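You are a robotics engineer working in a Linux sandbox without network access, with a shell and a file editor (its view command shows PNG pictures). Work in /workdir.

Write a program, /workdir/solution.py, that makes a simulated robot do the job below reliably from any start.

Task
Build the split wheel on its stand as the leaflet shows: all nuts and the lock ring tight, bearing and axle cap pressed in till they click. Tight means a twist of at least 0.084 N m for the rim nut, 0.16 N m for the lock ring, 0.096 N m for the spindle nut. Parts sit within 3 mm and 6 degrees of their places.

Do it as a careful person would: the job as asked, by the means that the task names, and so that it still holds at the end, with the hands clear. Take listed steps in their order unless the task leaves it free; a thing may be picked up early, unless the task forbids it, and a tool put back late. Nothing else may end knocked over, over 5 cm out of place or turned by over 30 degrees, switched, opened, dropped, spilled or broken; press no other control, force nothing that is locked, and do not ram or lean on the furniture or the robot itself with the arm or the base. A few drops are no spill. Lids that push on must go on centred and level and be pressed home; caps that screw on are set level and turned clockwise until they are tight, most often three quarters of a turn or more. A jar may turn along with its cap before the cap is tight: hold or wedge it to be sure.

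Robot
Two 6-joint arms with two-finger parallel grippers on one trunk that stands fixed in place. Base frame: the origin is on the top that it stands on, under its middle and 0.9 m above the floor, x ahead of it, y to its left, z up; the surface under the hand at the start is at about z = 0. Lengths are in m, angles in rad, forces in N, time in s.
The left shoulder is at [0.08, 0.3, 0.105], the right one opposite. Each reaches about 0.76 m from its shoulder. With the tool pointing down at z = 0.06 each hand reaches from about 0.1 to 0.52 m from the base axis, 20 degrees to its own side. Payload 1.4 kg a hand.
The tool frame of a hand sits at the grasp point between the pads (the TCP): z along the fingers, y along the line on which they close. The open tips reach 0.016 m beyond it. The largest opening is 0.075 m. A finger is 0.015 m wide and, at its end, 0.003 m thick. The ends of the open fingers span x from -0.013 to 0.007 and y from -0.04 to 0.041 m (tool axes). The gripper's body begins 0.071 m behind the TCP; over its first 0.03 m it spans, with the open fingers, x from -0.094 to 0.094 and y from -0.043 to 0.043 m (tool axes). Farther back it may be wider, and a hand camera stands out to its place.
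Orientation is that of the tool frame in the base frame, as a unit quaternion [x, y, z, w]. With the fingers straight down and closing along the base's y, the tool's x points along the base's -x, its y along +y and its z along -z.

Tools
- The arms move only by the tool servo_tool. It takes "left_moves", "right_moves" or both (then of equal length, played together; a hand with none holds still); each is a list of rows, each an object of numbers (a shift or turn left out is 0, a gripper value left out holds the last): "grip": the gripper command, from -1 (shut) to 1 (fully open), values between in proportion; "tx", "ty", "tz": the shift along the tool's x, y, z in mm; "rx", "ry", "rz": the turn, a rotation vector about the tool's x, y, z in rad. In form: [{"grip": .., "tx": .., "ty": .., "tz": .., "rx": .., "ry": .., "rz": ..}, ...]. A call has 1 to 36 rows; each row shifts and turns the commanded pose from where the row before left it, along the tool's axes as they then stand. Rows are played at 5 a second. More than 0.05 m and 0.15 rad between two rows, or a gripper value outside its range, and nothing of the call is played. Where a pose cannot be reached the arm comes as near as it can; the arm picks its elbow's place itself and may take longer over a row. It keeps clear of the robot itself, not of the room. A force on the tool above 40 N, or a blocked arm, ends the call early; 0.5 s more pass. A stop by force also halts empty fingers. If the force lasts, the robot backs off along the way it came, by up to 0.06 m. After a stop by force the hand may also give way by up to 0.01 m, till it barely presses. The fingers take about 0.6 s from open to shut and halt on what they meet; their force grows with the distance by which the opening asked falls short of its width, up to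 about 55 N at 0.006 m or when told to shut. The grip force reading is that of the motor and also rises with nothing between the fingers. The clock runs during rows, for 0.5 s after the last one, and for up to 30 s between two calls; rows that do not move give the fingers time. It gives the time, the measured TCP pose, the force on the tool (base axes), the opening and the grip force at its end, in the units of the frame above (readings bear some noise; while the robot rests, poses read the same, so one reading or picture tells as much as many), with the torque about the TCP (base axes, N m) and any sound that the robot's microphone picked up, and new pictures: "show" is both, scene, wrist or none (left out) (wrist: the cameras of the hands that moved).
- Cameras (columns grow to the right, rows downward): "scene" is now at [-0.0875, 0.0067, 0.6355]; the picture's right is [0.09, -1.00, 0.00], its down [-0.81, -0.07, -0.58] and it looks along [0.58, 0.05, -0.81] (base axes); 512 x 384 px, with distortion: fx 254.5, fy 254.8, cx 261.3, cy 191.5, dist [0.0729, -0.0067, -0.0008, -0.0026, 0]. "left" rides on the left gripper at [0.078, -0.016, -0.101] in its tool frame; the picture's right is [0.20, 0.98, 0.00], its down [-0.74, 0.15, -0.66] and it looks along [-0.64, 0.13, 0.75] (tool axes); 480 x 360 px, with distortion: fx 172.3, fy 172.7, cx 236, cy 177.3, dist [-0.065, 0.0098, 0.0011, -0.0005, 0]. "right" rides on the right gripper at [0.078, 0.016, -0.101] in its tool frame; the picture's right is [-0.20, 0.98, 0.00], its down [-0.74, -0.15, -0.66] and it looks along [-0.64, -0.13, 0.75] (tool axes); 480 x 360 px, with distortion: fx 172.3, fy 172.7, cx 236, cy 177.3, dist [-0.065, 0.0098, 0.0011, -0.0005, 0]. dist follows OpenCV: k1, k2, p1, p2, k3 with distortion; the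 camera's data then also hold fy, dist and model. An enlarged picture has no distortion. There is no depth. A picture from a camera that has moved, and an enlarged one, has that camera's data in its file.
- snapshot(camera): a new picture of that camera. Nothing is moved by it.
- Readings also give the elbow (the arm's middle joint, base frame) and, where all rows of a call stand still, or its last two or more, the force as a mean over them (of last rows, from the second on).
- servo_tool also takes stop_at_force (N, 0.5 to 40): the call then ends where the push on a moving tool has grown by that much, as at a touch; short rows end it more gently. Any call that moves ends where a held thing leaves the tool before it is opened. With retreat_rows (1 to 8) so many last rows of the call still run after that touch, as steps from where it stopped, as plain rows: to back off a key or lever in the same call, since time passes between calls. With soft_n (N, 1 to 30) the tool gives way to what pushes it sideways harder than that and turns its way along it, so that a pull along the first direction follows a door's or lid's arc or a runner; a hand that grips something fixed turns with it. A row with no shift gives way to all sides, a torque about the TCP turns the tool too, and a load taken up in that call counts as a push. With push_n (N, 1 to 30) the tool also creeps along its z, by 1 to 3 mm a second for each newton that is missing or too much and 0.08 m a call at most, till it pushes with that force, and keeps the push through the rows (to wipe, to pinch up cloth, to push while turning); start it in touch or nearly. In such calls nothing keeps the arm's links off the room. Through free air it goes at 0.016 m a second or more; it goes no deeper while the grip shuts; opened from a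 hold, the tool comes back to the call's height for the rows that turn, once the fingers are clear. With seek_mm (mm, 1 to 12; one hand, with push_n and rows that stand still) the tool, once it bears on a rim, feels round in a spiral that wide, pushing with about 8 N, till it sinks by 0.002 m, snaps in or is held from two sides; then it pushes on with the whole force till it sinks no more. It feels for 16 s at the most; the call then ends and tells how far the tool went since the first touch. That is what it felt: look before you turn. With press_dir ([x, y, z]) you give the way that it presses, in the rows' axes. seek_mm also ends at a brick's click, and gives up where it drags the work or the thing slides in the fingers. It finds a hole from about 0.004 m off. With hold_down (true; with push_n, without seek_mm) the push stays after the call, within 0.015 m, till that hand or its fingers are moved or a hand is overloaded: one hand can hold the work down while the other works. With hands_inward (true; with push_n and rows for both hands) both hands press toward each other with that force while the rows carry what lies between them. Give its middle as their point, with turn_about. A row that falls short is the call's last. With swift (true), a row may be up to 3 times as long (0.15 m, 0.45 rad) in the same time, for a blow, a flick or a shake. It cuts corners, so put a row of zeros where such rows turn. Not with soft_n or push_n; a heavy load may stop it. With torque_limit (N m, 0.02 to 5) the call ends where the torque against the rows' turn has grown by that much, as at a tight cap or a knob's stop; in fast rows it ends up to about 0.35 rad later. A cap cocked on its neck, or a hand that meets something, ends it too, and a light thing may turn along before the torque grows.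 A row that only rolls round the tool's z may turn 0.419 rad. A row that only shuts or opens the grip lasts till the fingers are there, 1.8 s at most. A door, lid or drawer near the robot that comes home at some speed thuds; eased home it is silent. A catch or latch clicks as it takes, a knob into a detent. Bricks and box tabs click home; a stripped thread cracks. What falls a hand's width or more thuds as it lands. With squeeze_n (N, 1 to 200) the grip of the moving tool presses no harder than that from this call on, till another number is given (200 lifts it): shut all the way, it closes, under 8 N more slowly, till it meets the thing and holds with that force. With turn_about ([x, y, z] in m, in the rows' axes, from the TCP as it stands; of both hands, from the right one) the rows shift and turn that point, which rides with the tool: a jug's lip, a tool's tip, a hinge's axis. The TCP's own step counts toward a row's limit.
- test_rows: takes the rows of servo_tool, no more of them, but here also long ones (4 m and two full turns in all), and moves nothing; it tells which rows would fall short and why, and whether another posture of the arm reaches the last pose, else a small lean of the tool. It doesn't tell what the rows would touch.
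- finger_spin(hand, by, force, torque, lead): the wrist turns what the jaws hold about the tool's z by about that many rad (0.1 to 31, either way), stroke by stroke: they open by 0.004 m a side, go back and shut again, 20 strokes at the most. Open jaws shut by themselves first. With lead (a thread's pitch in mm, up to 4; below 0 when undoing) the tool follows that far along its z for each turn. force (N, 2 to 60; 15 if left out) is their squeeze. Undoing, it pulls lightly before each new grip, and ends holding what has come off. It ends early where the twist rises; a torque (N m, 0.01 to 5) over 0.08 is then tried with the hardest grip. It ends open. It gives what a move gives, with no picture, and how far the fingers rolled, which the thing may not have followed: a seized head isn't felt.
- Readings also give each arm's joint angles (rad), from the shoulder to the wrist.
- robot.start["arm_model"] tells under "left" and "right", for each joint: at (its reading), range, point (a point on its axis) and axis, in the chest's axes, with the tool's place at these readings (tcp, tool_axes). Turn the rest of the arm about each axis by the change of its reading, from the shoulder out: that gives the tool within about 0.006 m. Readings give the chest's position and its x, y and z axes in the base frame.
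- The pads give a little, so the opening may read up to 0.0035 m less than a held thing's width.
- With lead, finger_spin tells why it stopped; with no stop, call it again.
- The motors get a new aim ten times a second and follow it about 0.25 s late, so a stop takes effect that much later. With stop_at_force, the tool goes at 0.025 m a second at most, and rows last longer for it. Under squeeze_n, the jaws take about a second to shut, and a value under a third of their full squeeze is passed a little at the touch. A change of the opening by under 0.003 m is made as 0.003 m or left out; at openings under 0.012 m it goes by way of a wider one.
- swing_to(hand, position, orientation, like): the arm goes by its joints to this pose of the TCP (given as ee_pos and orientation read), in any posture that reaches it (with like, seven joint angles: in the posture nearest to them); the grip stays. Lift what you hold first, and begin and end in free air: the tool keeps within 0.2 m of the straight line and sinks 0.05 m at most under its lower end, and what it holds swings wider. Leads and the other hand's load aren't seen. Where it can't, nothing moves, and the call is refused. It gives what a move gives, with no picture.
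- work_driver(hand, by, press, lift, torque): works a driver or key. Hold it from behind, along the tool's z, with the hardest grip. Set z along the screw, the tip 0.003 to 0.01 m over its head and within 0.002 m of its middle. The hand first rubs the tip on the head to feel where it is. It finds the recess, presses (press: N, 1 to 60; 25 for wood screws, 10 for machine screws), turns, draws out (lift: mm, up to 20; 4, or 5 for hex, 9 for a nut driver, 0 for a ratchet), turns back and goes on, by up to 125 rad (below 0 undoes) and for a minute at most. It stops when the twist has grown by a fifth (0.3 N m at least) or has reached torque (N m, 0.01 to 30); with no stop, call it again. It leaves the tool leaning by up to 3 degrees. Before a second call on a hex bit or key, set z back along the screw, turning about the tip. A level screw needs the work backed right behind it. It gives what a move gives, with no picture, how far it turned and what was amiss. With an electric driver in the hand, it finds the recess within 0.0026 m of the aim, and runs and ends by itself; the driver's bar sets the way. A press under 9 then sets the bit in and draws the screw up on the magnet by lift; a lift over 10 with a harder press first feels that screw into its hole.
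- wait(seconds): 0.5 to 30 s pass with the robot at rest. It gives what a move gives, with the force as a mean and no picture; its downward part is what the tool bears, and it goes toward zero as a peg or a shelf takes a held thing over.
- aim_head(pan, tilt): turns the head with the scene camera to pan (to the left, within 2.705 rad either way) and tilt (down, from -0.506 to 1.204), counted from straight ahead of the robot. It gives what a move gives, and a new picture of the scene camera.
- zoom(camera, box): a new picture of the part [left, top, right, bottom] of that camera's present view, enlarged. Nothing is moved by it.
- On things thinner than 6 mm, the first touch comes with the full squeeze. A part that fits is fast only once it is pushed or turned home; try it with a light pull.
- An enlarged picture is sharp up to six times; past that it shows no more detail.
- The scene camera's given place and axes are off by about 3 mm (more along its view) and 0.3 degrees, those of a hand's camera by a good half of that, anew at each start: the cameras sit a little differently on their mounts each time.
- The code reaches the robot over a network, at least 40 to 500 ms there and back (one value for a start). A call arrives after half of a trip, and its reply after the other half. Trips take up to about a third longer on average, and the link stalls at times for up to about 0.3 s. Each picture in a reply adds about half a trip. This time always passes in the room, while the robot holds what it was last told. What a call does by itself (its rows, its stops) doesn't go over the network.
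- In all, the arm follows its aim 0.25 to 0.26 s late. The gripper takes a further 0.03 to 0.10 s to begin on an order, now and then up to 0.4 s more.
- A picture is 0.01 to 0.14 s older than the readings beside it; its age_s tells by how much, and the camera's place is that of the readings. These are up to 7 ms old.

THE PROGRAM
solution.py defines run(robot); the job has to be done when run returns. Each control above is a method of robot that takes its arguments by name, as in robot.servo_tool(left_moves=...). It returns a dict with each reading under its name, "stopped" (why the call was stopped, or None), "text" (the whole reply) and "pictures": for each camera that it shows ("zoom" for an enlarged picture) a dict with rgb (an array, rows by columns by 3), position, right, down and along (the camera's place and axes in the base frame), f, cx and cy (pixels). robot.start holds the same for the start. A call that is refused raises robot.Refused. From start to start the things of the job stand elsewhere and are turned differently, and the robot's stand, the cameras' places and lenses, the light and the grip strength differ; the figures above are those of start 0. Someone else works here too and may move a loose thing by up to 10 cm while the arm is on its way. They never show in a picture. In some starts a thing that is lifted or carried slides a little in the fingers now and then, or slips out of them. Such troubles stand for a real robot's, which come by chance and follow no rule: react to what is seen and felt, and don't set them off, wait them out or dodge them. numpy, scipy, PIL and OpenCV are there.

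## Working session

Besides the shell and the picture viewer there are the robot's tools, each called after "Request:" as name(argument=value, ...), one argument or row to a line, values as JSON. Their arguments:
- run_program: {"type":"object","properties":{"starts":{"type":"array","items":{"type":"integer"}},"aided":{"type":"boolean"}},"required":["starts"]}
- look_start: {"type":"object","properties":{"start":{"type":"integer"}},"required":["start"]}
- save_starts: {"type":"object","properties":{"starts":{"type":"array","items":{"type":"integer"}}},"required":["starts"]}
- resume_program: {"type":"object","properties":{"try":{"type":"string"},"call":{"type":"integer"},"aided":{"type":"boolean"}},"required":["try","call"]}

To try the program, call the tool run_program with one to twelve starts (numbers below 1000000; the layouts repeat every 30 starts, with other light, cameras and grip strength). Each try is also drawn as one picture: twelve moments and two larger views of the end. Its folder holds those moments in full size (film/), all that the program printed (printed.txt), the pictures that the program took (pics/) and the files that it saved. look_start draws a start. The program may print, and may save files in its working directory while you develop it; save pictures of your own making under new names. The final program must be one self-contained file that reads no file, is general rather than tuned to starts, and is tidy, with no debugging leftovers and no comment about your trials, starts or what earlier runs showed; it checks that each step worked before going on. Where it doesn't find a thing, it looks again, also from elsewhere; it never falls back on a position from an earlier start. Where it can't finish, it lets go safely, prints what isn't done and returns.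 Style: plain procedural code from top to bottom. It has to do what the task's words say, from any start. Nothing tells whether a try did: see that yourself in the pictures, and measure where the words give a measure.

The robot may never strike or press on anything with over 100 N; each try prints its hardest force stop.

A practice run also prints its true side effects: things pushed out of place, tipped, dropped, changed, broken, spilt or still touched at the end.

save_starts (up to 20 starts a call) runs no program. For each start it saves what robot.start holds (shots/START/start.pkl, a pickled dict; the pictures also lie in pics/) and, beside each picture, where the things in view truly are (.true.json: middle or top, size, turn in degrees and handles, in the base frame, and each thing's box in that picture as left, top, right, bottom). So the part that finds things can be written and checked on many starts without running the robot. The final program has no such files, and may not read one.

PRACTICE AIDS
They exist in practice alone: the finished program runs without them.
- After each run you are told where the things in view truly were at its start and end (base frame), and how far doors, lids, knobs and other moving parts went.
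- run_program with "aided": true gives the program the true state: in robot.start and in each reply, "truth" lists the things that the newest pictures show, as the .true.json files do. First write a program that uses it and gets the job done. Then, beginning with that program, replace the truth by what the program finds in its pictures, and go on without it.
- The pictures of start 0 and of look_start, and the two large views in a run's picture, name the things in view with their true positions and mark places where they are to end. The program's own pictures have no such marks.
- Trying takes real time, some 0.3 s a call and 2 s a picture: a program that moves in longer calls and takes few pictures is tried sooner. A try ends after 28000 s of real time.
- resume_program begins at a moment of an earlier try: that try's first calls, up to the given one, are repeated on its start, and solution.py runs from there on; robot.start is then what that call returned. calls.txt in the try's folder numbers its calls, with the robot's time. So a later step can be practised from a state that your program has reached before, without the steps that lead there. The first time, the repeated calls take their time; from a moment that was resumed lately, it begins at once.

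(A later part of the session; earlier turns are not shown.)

View /tmp/m1.png

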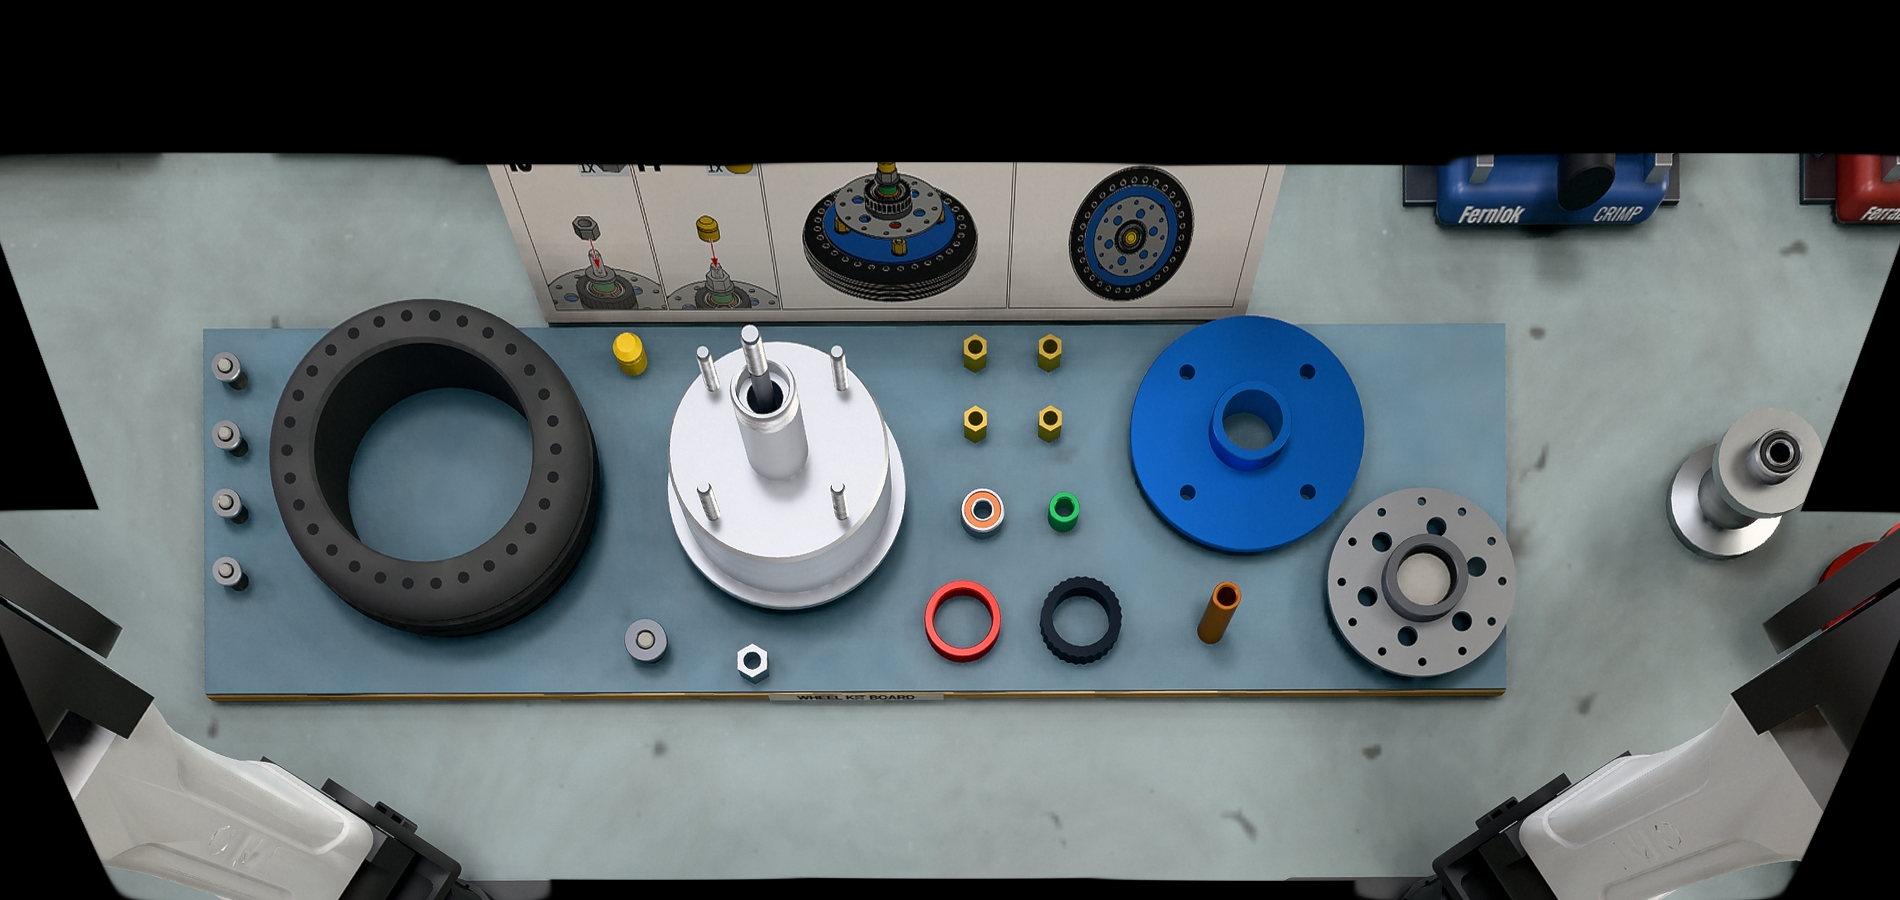

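View /tmp/m.png

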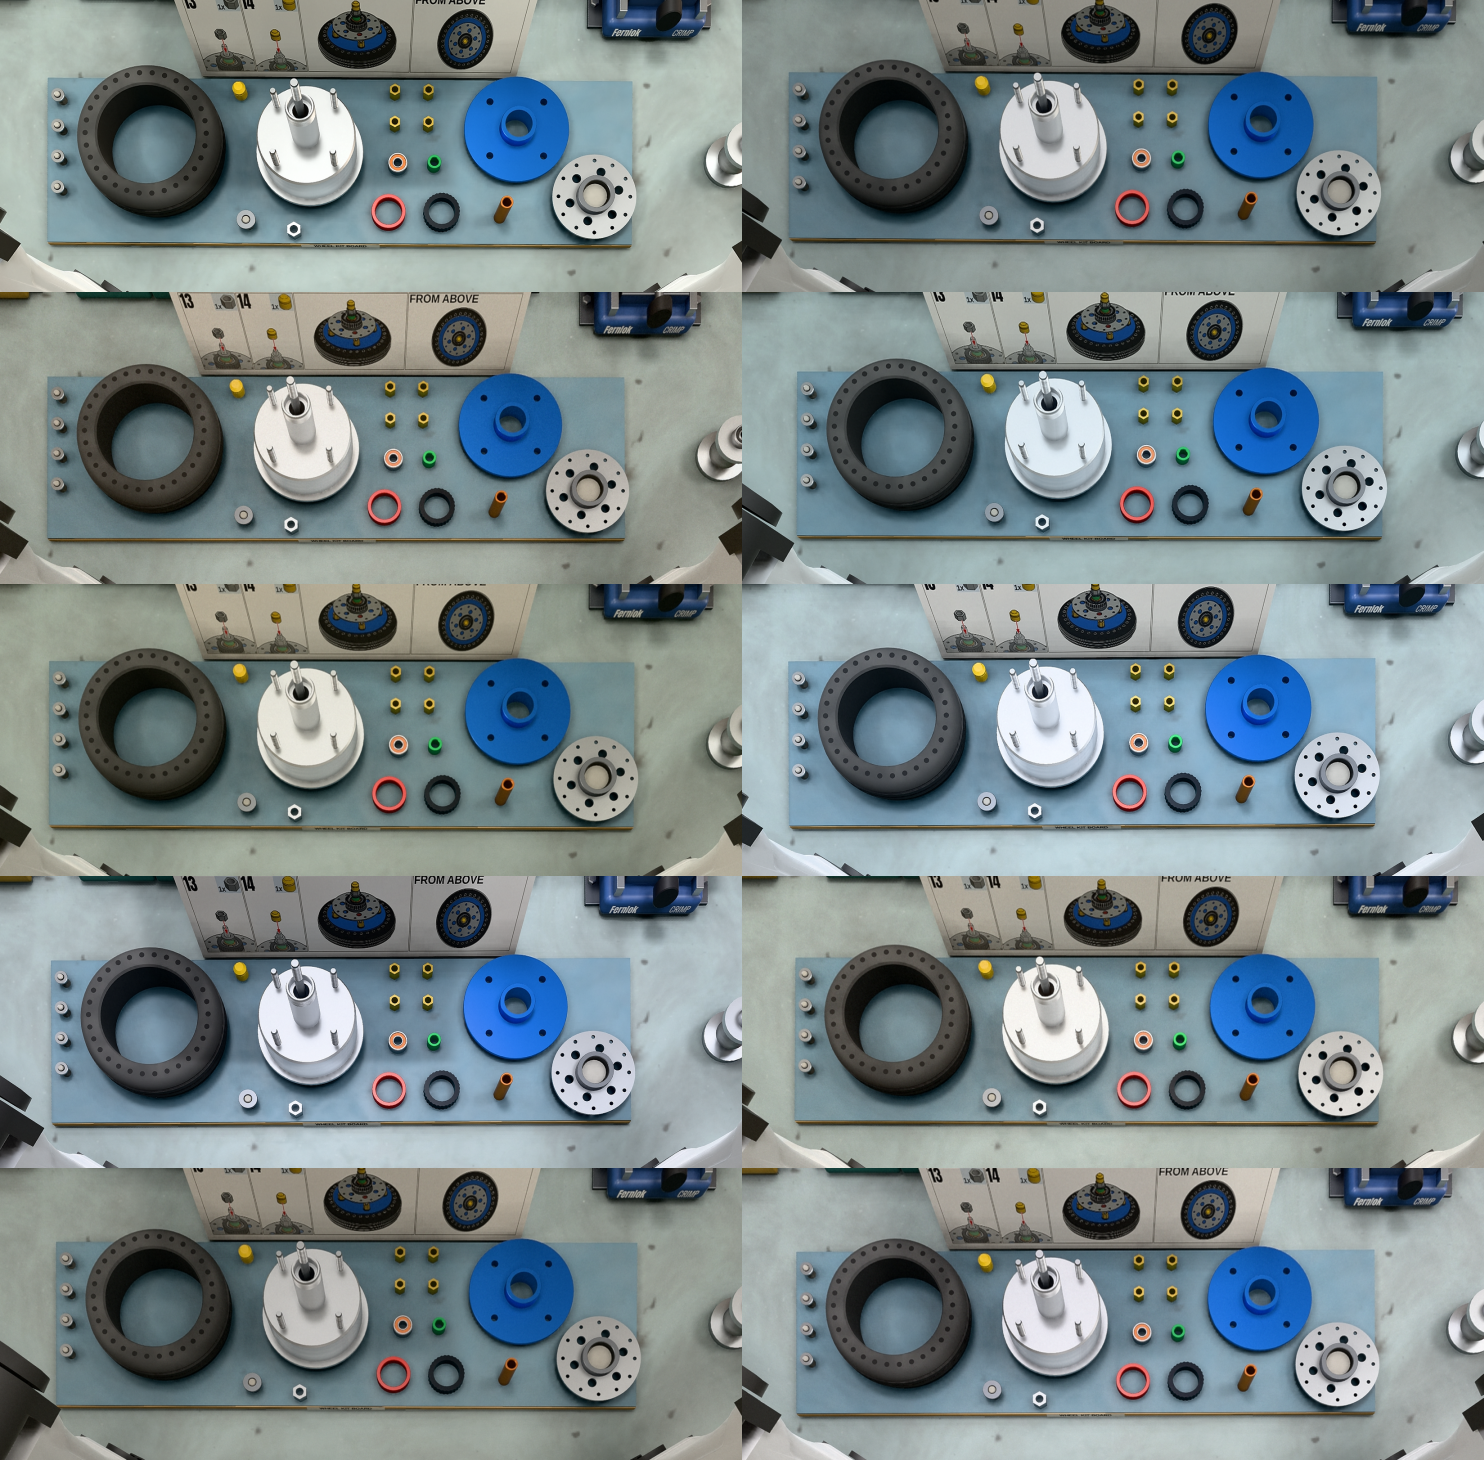

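```bash
cd /workdir; ls -la . src runs | head -120; wc -l src/*.py devtail.py exp2.py mock.py dv.py
```

```text
.:
total 164
drwxr-xr-x  7 agent agent  4096 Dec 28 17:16 .
drwxr-xr-x 22 root  root   4096 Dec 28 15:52 ..
-rw-r--r--  1 agent agent  2661 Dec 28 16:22 ba.py
-rw-r--r--  1 agent agent  3559 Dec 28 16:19 dev.py
-rw-r--r--  1 agent agent  5992 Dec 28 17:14 devtail.py
-rw-r--r--  1 agent agent  3642 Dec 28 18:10 dv.py
-rw-r--r--  1 agent agent  4991 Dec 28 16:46 exp1.py
-rw-r--r--  1 agent agent  8593 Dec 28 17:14 exp2.py
-rw-r--r--  1 agent agent   985 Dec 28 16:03 kin.py
-rwxr-xr-x  1 agent agent   200 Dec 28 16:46 mk.sh
-rw-r--r--  1 agent agent  2231 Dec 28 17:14 mock.py
-rw-r--r--  1 agent agent   676 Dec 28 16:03 mont.py
drwxr-xr-x  2 agent agent  4096 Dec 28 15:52 pics
drwxr-xr-x 27 agent agent  4096 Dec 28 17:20 runs
drwxr-xr-x 22 agent agent  4096 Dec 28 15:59 shots
-rw-r--r--  1 agent agent 68709 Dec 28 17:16 solution.py
drwxr-xr-x  2 agent agent  4096 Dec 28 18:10 src
drwxr-xr-x  3 agent agent  4096 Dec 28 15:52 start0
-rw-r--r--  1 agent agent  7378 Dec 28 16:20 trk.py

runs:
total 108
drwxr-xr-x 27 agent agent 4096 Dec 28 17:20 .
drwxr-xr-x  7 agent agent 4096 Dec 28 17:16 ..
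drwxr-xr-x  4 agent agent 4096 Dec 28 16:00 002_start0
drwxr-xr-x  4 agent agent 4096 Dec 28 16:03 003_start0
drwxr-xr-x  4 agent agent 4096 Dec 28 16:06 004_start0
drwxr-xr-x  4 agent agent 4096 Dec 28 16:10 005_start0
drwxr-xr-x  4 agent agent 4096 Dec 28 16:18 006_start0
drwxr-xr-x  4 agent agent 4096 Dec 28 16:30 007_start1
drwxr-xr-x  4 agent agent 4096 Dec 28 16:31 007_start2
drwxr-xr-x  4 agent agent 4096 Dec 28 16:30 007_start3
drwxr-xr-x  4 agent agent 4096 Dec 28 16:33 008_start0
drwxr-xr-x  4 agent agent 4096 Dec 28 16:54 009_start0
drwxr-xr-x  4 agent agent 4096 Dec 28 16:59 009_start1
drwxr-xr-x  4 agent agent 4096 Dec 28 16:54 009_start2
drwxr-xr-x  4 agent agent 4096 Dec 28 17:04 009_start3
drwxr-xr-x  4 agent agent 4096 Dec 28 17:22 010_start0
drwxr-xr-x  4 agent agent 4096 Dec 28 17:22 010_start1
drwxr-xr-x  4 agent agent 4096 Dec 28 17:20 010_start10
drwxr-xr-x  4 agent agent 4096 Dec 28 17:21 010_start11
drwxr-xr-x  4 agent agent 4096 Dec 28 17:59 010_start2
drwxr-xr-x  4 agent agent 4096 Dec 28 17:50 010_start3
drwxr-xr-x  4 agent agent 4096 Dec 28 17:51 010_start4
drwxr-xr-x  4 agent agent 4096 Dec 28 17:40 010_start5
drwxr-xr-x  4 agent agent 4096 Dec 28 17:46 010_start6
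drwxr-xr-x  4 agent agent 4096 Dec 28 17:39 010_start7
drwxr-xr-x  4 agent agent 4096 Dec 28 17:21 010_start8
drwxr-xr-x  4 agent agent 4096 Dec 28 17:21 010_start9

src:
total 84
drwxr-xr-x 2 agent agent  4096 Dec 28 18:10 .
drwxr-xr-x 7 agent agent  4096 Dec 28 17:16 ..
-rw-r--r-- 1 agent agent 10426 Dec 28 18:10 a_head.py
-rw-r--r-- 1 agent agent 10400 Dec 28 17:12 b_vision.py
-rw-r--r-- 1 agent agent  5537 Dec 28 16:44 c_arm.py
-rw-r--r-- 1 agent agent  7437 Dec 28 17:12 d_look.py
-rw-r--r-- 1 agent agent  9171 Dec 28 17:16 e_move.py
-rw-r--r-- 1 agent agent  1246 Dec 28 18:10 f_survey.py
-rw-r--r-- 1 agent agent  4138 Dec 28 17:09 g_plan.py
-rw-r--r-- 1 agent agent  5643 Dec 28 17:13 h_work.py
-rw-r--r-- 1 agent agent  1528 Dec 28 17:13 i_fasten.py
  244 src/a_head.py
  198 src/b_vision.py
  121 src/c_arm.py
  139 src/d_look.py
  183 src/e_move.py
   19 src/f_survey.py
   77 src/g_plan.py
  132 src/h_work.py
   28 src/i_fasten.py
   84 devtail.py
  127 exp2.py
   40 mock.py
   51 dv.py
 1443 total
```

```bash
cd /workdir; cat src/a_head.py src/b_vision.py
```

```text
"""Builds the split wheel on its stand, step by step as the leaflet shows.

The scene camera maps the kit. Each hand then calibrates itself against that map with its own
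camera, and every grasp and fitting is aimed by matching models of the parts to a close picture.
"""
from types import SimpleNamespace as Thing

import cv2
import numpy as np
from scipy.ndimage import map_coordinates
from scipy.spatial.transform import Rotation

MM = 0.001
DEG = np.pi / 180
UP = np.array([0.0, 0.0, 1.0])
BOARD = 9 * MM
TIP = 16 * MM
OPENING = 75 * MM
STUD_CIRCLE = 50 * MM


def ring(inner, outer, height, outer_bevel=0.0, inner_bevel=0.0):
    half = [(inner, inner_bevel), (inner + inner_bevel, 0), (outer - outer_bevel, 0), (outer, outer_bevel)]
    return list(dict.fromkeys(half + [(r, height - z) for r, z in half[::-1]]))


def bolt_circle(radius, count, first):
    angles = (first + np.arange(count) * 360 / count) * DEG
    return [(radius * np.cos(a), radius * np.sin(a)) for a in angles]


# Shapes in mm. profile: the (radius, height) outline that is turned about the part's axis;
# marks: further circles (radius, height, x, y); corners: the radii of the corners of a polygon that
# stands for the outermost wall; period: the turn after which it looks the same.
SHAPES = {
    "hub": dict(profile=[(0, 0), (25, 0), (25, 16.2), (68.8, 16.2), (68.8, 18.3), (61, 18.4), (61, 46),
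                         (59.05, 50.4), (17, 50.4), (17, 93.6), (15.8, 95.2), (13.9, 95.2), (13.2, 88),
                         (9.3, 88), (9.3, 49), (5, 49), (5, 126.2), (4.4, 127.1), (0, 127.1)], period=90),
    "stud": dict(profile=[(0, 0), (3.9, 0), (3.9, 21.6), (3, 22.9), (0, 22.9)]),
    "tyre": dict(profile=[(61.5, 2), (70, 0), (80, 0.5), (88.4, 4.8), (91.6, 12), (92, 18.5), (91.6, 25),
                          (88.4, 32.2), (80, 36.5), (70, 37), (61.5, 35)]),
    "outer rim": dict(profile=[(17.6, 0), (59, 0), (59, 6), (68.7, 6), (68.7, 9), (23, 9), (23, 19), (17.6, 19)],
                      marks=[(4.55, 9, x, y) for x, y in bolt_circle(50, 4, 45)], period=90),
    "rim washer": dict(profile=ring(4.3, 8.5, 2.1, 0.5, 0.5)),
    "rim nut": dict(profile=ring(4.3, 6.5, 10), corners=[7.5] * 6, period=60),
    "disc spacer": dict(profile=ring(17.6, 22.5, 8.1, 0.6, 0.6)),
    "brake rotor": dict(profile=[(17.6, 0), (54.9, 0), (54.9, 2.7), (23.7, 2.7), (23.7, 9), (17.6, 9)]),
    "lock ring": dict(profile=[(18.6, 0), (22.8, 0), (22.8, 9), (17.2, 9), (17.2, 1.8)], corners=[24, 22.8] * 30, period=12),
    "spacer tube": dict(profile=ring(5.7, 8, 38, 0.4, 0.6)),
    "hub bearing": dict(profile=ring(5.2, 13, 8, 0.8, 0.5), marks=[(10.6, 8, 0, 0), (6.9, 8, 0, 0)]),
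    "axle spacer": dict(profile=ring(5.3, 9, 10, 0.4, 0.8)),
    "wide washer": dict(profile=ring(5.3, 12.5, 3, 0.4, 0.8)),
    "spindle nut": dict(profile=ring(5.3, 8.5, 9), corners=[9.8] * 6, period=60),
    "axle cap": dict(profile=[(0, 0), (8, 0), (8.5, 0.5), (8.5, 10.9), (5.5, 14.1), (0, 14.1)]),
}


# ---------------------------------------------------------------- poses

def pose(position=(0, 0, 0), turn=(0, 0, 0)):
    """A 4 x 4 pose from a position and a rotation vector."""
    T = np.eye(4)
    T[:3, :3] = Rotation.from_rotvec(turn).as_matrix()
    T[:3, 3] = position
    return T


def nudged(T, step):
    """T shifted by step[:3] and turned about its own origin by step[3:], both in the outer axes."""
    out = pose(T[:3, 3] + step[:3], step[3:])
    out[:3, :3] = out[:3, :3] @ T[:3, :3]
    return out


def about_z(angle):
    return pose(turn=(0, 0, angle))


def raised(T, height):
    return pose(height * UP) @ T


def difference(A, B):
    """The step that nudges B into A."""
    turn = Rotation.from_matrix(A[..., :3, :3] @ np.swapaxes(B[..., :3, :3], -1, -2)).as_rotvec()
    return np.concatenate([A[..., :3, 3] - B[..., :3, 3], turn], -1)


def inverse(T):
    return np.linalg.inv(T)


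def carried(T, points):
    return points @ np.swapaxes(T[..., :3, :3], -1, -2) + T[..., None, :3, 3]


def unit(v):
    return v / (np.linalg.norm(v, axis=-1, keepdims=True) + 1e-12)


def heading(T):
    return np.arctan2(T[1, 0], T[0, 0])


def lean(T):
    return np.arccos(np.clip(T[2, 2], -1, 1))


def wrapped(angle, period=2 * np.pi):
    return (angle + period / 2) % period - period / 2


def spread(xy=0.0, z=0.0, tilt=0.0, yaw=0.0):
    """The covariance of a pose from its uncertainties in mm and degrees."""
    return np.diag(np.array([xy * MM, xy * MM, z * MM, tilt * DEG, tilt * DEG, yaw * DEG]) ** 2)


# ---------------------------------------------------------------- models of the parts and the fingers

def profile_of(kind):
    return np.array(SHAPES[kind]["profile"], float) * MM


def radius_of(kind):
    return profile_of(kind)[:, 0].max()


def height_of(kind):
    return profile_of(kind)[:, 1].max()


def section_of(kind):
    """The signed distance (m) to the profile, on a grid of 0.25 mm that begins 20 mm under the foot."""
    shape = SHAPES[kind]
    if "section" not in shape:
        corners = np.array(shape["profile"], float) + [0, 20]
        filled = np.zeros((corners.max(0)[::-1] * 4 + 80).astype(int), np.uint8)
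        cv2.fillPoly(filled, [np.rint(corners * 4).astype(np.int32)], 1)
        outside, inside = (cv2.distanceTransform(m, cv2.DIST_L2, 5) for m in (1 - filled, filled))
        shape["section"] = (outside - np.maximum(inside - 1, 0)) * MM / 4
    return shape["section"]


def distance_to(kind, points):
    """How far points in the part's own frame lie outside it."""
    section = section_of(kind)
    cells = np.rint(np.stack([points[..., 2] * 4000 + 80, np.hypot(points[..., 0], points[..., 1]) * 4000], -1))
    inside = np.clip(cells, 0, np.array(section.shape) - 1).astype(int)
    return section[inside[..., 0], inside[..., 1]] + np.abs(cells - inside).max(-1) / 4000


def solids_of(part):
    """The (kind, pose) pairs that make up a part."""
    solids = [(part.kind, part.pose)]
    if part.kind == "hub":
        solids += [("stud", part.pose @ pose((x, y, 50.4 * MM))) for x, y in bolt_circle(STUD_CIRCLE, 4, 45)]
    return solids


def outline(kind, eye, spacing):
    """Points and tangents of the edges and silhouettes that face the eye, all in the part's frame."""
    shape, profile = SHAPES[kind], profile_of(kind)
    sides = np.roll(profile, -1, 0) - profile
    normals = unit(np.c_[sides[:, 1], -sides[:, 0]])
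    points, tangents = [], []

    def add_circle(radius, centre, faces=None):
        angles = np.linspace(0, 2 * np.pi, int(np.clip(2 * np.pi * radius / spacing, 16, 160)), endpoint=False)
        out = np.c_[np.cos(angles), np.sin(angles), 0 * angles]
        on = out * radius + centre
        keep = np.ones(len(on), bool)
        if faces is not None:
            a, b = (((eye - on) * (out * n[0] + UP * n[1])).sum(1) > 0 for n in faces)
            keep = (a != b) | (a & b & (faces[0] @ faces[1] < 0.5))
        points.append(on[keep])
        tangents.append(np.cross(UP, out)[keep])

    def add_line(a, b):
        count = int(np.clip(np.linalg.norm(b - a) / spacing, 2, 20))
        points.append(np.linspace(a, b, count + 2)[1:-1])
        tangents.append(np.tile(unit(b - a), (count, 1)))

    for i, (r, z) in enumerate(profile):
        before, after = normals[i - 1], normals[i]
        if r == 0 or before[0] * after[1] <= before[1] * after[0]:
            continue
        if "corners" in shape and r == profile[:, 0].max():
            radii = np.array(shape["corners"]) * MM
            corners = np.c_[radii[:, None] * bolt_circle(1, len(radii), 0), np.full(len(radii), z)]
            ends = np.roll(corners, -1, 0)
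            facing = ((eye - corners) * np.cross(ends - corners, UP)).sum(1) > 0
            for k in range(len(radii)):
                if facing[k] or (eye[2] - z) * (2 * (z > 0) - 1) > 0:
                    add_line(corners[k], ends[k])
                if z == 0 and facing[k] != facing[k - 1] and radii[k] == radii.max():
                    add_line(corners[k], corners[k] + UP * sides[i, 1])
            continue
        add_circle(r, UP * z, (before, after))
        if after[0] > 0.9999 and sides[i, 1] > 3 * MM and np.hypot(*eye[:2]) > r:
            for side in (1, -1):
                angle = np.arctan2(eye[1], eye[0]) + side * np.arccos(r / np.hypot(*eye[:2]))
                foot = np.array([r * np.cos(angle), r * np.sin(angle), z])
                add_line(foot, foot + UP * sides[i, 1])
    for r, z, x, y in shape.get("marks", []):
        add_circle(r * MM, np.array([x, y, z]) * MM)
    return np.vstack(points), np.vstack(tangents)


def finger_back(z):
    """The tool x of a finger's sloping edge at the tool z."""
    return np.interp(z, np.array([-60, -40, -20, 0, 16]) * MM, np.array([-94, -62, -41, -20, -5]) * MM)


def finger_thickness(z):
    return np.interp(z, np.array([-60, -20, 16]) * MM, np.array([27, 10, 3]) * MM)


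def in_fingers(points, width):
    """Which points of the tool frame lie in the fingers or the gripper's body, with a little to spare."""
    x, y, z = points[..., 0], np.abs(points[..., 1]) - width / 2, points[..., 2]
    return ((z < TIP + MM) & (x < 8 * MM) & (x > finger_back(z) - MM)
            & ((y > -0.5 * MM) | (z < -58 * MM)) & (y < finger_thickness(z) + 1.5 * MM))


def hidden(points, eye, solids, tool=None, width=0.0):
    """Which points the solids or the fingers hide from the eye."""
    rays, reach = unit(eye - points), np.linalg.norm(eye - points, axis=1)
    out = np.zeros(len(points), bool)
    if tool is not None:
        steps = np.arange(70, 160, 1.5) * MM
        along = carried(inverse(tool), eye - steps[:, None] * rays[:, None])
        out = (in_fingers(along, width) & (steps < reach[:, None] + MM)).any(1)
    for kind, T in solids:
        size = np.hypot(radius_of(kind), height_of(kind) / 2)
        steps = np.cumsum(np.minimum(0.3 * 1.15 ** np.arange(100), 2.5)) * MM
        steps = steps[steps < 2 * size]
        start, way = carried(inverse(T), points), rays @ T[:3, :3]
        to_middle = UP * height_of(kind) / 2 - start
        nearest = np.clip((to_middle * way).sum(1), 0, reach)
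        near = ~out & (np.linalg.norm(to_middle - nearest[:, None] * way, axis=1) < size)
        lengths = np.maximum(nearest[near] - size, 0)[:, None] + steps
        along = start[near, None] + lengths[..., None] * way[near, None]
        out[near] = (distance_to(kind, along) < -0.2 * MM).any(1)
    return out


# ---------------------------------------------------------------- pictures

def camera_pose(picture):
    T = pose(picture["position"])
    T[:3, :3] = Rotation.from_matrix(np.c_[picture["right"], picture["down"], picture["along"]]).as_matrix()
    return T


def view_of(picture, camera):
    """An enlarged picture, ready for matching, as taken from the given camera pose."""
    rgb = picture["rgb"].astype(np.float32)
    return Thing(pose=camera, f=picture["f"], centre=np.array([picture["cx"], picture["cy"]]), rgb=rgb,
                 tones=np.sqrt(cv2.GaussianBlur(rgb, (0, 0), 0.8) + 10), edges=None, blurred={})


def project(view, points):
    seen = carried(inverse(view.pose), points)
    return view.centre + view.f * seen[..., :2] / np.maximum(seen[..., 2:], 1e-3)


def in_view(view, points, margin=4):
    pixels = project(view, points)
    return ((pixels > margin) & (pixels < np.array(view.rgb.shape[1::-1]) - 1 - margin)).all(-1)


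def zoom_box(lens, camera, points, least):
    """The box of the plain picture that holds the points, at least so many pixels wide."""
    seen = carried(inverse(camera), np.asarray(points, float))
    xy = np.clip(seen[:, :2] / np.maximum(seen[:, 2:], 1e-3), -1.6, 1.6)
    r2 = (xy ** 2).sum(1, keepdims=True)
    pixels = [lens["cx"], lens["cy"]] + lens["f"] * xy * (1 + lens["dist"][0] * r2 + lens["dist"][1] * r2 ** 2)
    size = np.array(lens["rgb"].shape[1::-1])
    low, high = np.clip(pixels.min(0), 0, size), np.clip(pixels.max(0), 0, size)
    half = size * np.clip(((high - low) / size).max(), least / size[0], 0.8) / 2
    middle = np.clip((low + high) / 2, half, size - half)
    return [int(v) for v in np.r_[middle - half, middle + half]]


def edges_of(view):
    """Edge strength from 0 to 1 for each of eight directions."""
    if view.edges is None:
        gx, gy = cv2.Sobel(view.tones, -1, 1, 0) / 8, cv2.Sobel(view.tones, -1, 0, 1) / 8
        xx, xy, yy = (gx * gx).sum(2), (gx * gy).sum(2), (gy * gy).sum(2)
        strength, direction = np.sqrt(xx + yy), np.arctan2(2 * xy, xx - yy)
        crest = np.clip(2.5 * (strength / (cv2.GaussianBlur(strength, (0, 0), 2.5) + 0.01) - 0.8), 0, 1)
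        weight = crest * (xx + yy) / (xx + yy + 0.2 ** 2)
        view.edges = np.array([weight * np.exp(4 * (np.cos(direction - k * np.pi / 4) - 1)) for k in range(8)], np.float32)
    return view.edges


def direction_bins(normals):
    return np.rint(np.arctan2(normals[:, 1], normals[:, 0]) / (np.pi / 8)).astype(int) % 8


def nearest_edges(view, pixels, normals, reach):
    """How far along each normal the picture's edge lies, and whether there is one."""
    steps = np.arange(-reach - 1, reach + 1.1, 0.5)
    line = pixels[:, None] + steps[:, None] * normals[:, None]
    tones = np.stack([map_coordinates(view.tones[..., c], [line[..., 1], line[..., 0]], order=1, mode="nearest")
                      for c in range(3)], -1)
    slope = np.linalg.norm(tones[:, 2:] - tones[:, :-2], axis=-1)
    peaks = (slope[:, 1:-1] >= slope[:, :-2]) & (slope[:, 1:-1] > slope[:, 2:])
    best = np.argmax(peaks * slope[:, 1:-1] * np.exp(-(steps[2:-2] / reach) ** 2), 1) + 1
    a, b, c = (slope[np.arange(len(best)), best + k] for k in (-1, 0, 1))
    return steps[best + 1] + 0.25 * (a - c) / np.minimum(a - 2 * b + c, -1e-6), peaks.any(1) & (b > 0.12)


def visible_edges(view, parts, others, tool=None, width=0.0):
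    """For each part, the points and tangents (in its own frame) of the edges that the view shows."""
    eye, found = view.pose[:3, 3], []
    solids = [solid for part in list(parts) + list(others) for solid in solids_of(part)]
    for part in parts:
        points, tangents = [], []
        for kind, T in solids_of(part):
            on, along = outline(kind, carried(inverse(T), eye[None])[0], 4 * np.linalg.norm(T[:3, 3] - eye) / view.f)
            points.append(carried(T, on))
            tangents.append(along @ T[:3, :3].T)
        points, tangents = np.vstack(points), np.vstack(tangents)
        keep = in_view(view, points)
        if keep.any():
            keep[keep] = ~hidden(points[keep], eye, solids, tool, width)
        found.append((carried(inverse(part.pose), points[keep]), tangents[keep] @ part.pose[:3, :3]))
    return found


def pixel_motion(view, points, centre):
    """How the pixels of the points move with a step about the centre: an array of n x 2 x 6."""
    seen = carried(inverse(view.pose), points)
    axes = view.pose[:3, :3].T
    shift = view.f / seen[:, 2, None, None] * (axes[:2] - (seen[:, :2] / seen[:, 2:])[..., None] * axes[2])
    return np.concatenate([shift, np.cross((points - centre)[:, None], shift)], -1)


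def edge_pixels(view, points, tangents):
    pixels = project(view, points)
    along = unit(project(view, points + 0.1 * MM * tangents) - pixels)
    return pixels, np.c_[along[:, 1], -along[:, 0]]


def root_of(covariance):
    values, vectors = np.linalg.eigh(covariance)
    keep = values > 1e-12
    return vectors[:, keep] * np.sqrt(values[keep])


def search_step(view, points, tangents, centre, covariance):
    """The step that best lays the edges on the picture, by a random search that narrows down."""
    root, rng = root_of(covariance), np.random.default_rng(len(points))
    if len(points) < 12 or root.size == 0:
        return np.zeros(6)
    chosen = rng.permutation(len(points))[:350]
    pixels, normals = edge_pixels(view, points[chosen], tangents[chosen])
    motion = (pixel_motion(view, points[chosen], centre) @ root).astype(np.float32)
    effect = np.einsum("nai,naj->ij", motion, motion) / len(motion)
    mean, scatter, bins = np.zeros(len(effect)), np.eye(len(effect)), direction_bins(normals)
    for attempt in range(16):
        blur = np.sqrt(np.trace(effect @ scatter))
        if blur < 0.8:
            break
        shrink = max(1, int(blur / 6))
        maps = np.array([cv2.GaussianBlur(cv2.resize(m, None, fx=1 / shrink, fy=1 / shrink, interpolation=cv2.INTER_AREA),
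                                          (0, 0), max(0.2 * blur / shrink, 0.6)) for m in edges_of(view)])
        tries = rng.multivariate_normal(mean, scatter, 1200 if attempt else 5000).astype(np.float32)
        u, v = (np.clip((pixels[:, k] + 0.5 + tries @ motion[:, k].T) / shrink, 0, maps.shape[2 - k] - 1).astype(int)
                for k in (0, 1))
        score = np.log(maps[bins, v, u].mean(1) + 1e-4) - 0.006 * (tries ** 2).sum(1)
        elite = tries[np.argsort(-score)[:45]]
        mean, scatter = elite.mean(0), 0.2 * scatter + 0.9 * np.atleast_2d(np.cov(elite.T))
    return root @ mean


def edge_support(view, pixels, bins, blur):
    """The mean edge strength under rows of pixels, each in its direction."""
    if blur not in view.blurred:
        view.blurred[blur] = np.array([cv2.GaussianBlur(m, (0, 0), blur) for m in edges_of(view)])
    maps = view.blurred[blur]
    u, v = (np.clip(pixels[..., k] + 0.5, 0, maps.shape[2 - k] - 1).astype(int) for k in (0, 1))
    return maps[bins, v, u].mean(-1)


def search_turn(view, T, points, tangents, doubt):
    """The turn about the axis of T that best lays holes, studs and corners on the picture."""
    points, tangents = carried(inverse(T), points), tangents @ T[:3, :3]
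    telling = np.abs((unit(np.cross(UP, points)) * tangents).sum(1)) < 0.85
    telling &= np.hypot(points[:, 0], points[:, 1]) > 6 * MM
    if telling.sum() < 8 or doubt < 1.2 * DEG:
        return 0.0
    angles, scores = np.linspace(-1, 1, 121) * min(3 * doubt, 45 * DEG), []
    for angle in angles:
        turned = T @ about_z(angle)
        pixels, normals = edge_pixels(view, carried(turned, points[telling]), tangents[telling] @ turned[:3, :3].T)
        scores.append(edge_support(view, pixels, direction_bins(normals), 1.2) * np.exp(-0.02 * (angle / doubt) ** 2))
    return angles[np.argmax(scores)]


def refine(sightings, movers, reaches=(4, 3, 2, 2)):
    """Fits poses to edges. Each mover has a pose, the pose expected of it, and that one's covariance.

    A sighting has a view, edges in a part's frame, place() that gives that part's and the camera's
    pose, and the movers (with a sign) that move the part in the picture. Leaves each mover's pose
    and remaining covariance, and each sighting's share of edges that matched.
    """
    roots = [root_of(m.doubt) for m in movers]
    ends = np.cumsum([0] + [root.shape[1] for root in roots])
    column = {id(m): (slice(ends[i], ends[i + 1]), roots[i]) for i, m in enumerate(movers)}
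    sightings = [s for s in sightings if len(s.points)]
    for reach in reaches if sightings else ():
        rows, offsets, found = [], [], []
        for s in sightings:
            T, s.view.pose = s.place()
            points = carried(T, s.points)
            pixels, normals = edge_pixels(s.view, points, s.tangents @ T[:3, :3].T)
            offset, ok = nearest_edges(s.view, pixels, normals, reach)
            row = np.zeros((len(points), ends[-1]))
            for mover, sign, frame in s.movers:
                span, root = column[id(mover)]
                axes = np.kron(np.eye(2), frame[:3, :3])
                motion = pixel_motion(s.view, points, (frame @ mover.pose)[:3, 3])
                row[:, span] = sign * np.einsum("na,nai->ni", normals, motion) @ axes @ root
            rows.append(row), offsets.append(offset), found.append(ok & in_view(s.view, points, 2))
        rows, offsets, found = np.vstack(rows), np.concatenate(offsets), np.concatenate(found)
        pull = np.concatenate([np.linalg.lstsq(root, difference(m.expected, m.pose), rcond=None)[0]
                               for m, root in zip(movers, roots)])
        change = np.zeros(ends[-1])
        for scale in reach / np.array([1.5, 2.5, 3.0]):
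            weights = found / (1 + ((offsets - rows @ change) / scale) ** 2) ** 2 / 1.5 ** 2
            remaining = np.linalg.inv(rows.T @ (rows * weights[:, None]) + np.eye(ends[-1]))
            change = remaining @ (rows.T @ (weights * offsets) + pull)
        for m in movers:
            span, root = column[id(m)]
            m.pose, m.left = nudged(m.pose, root @ change[span]), root @ remaining[span, span] @ root.T
        matched = found & (np.abs(offsets - rows @ change) < 1.0)
        for s, part in zip(sightings, np.split(matched, np.cumsum([len(s.points) for s in sightings]))):
            s.match = part.mean()
    for s in sightings:
        s.view.pose = s.place()[1]
```

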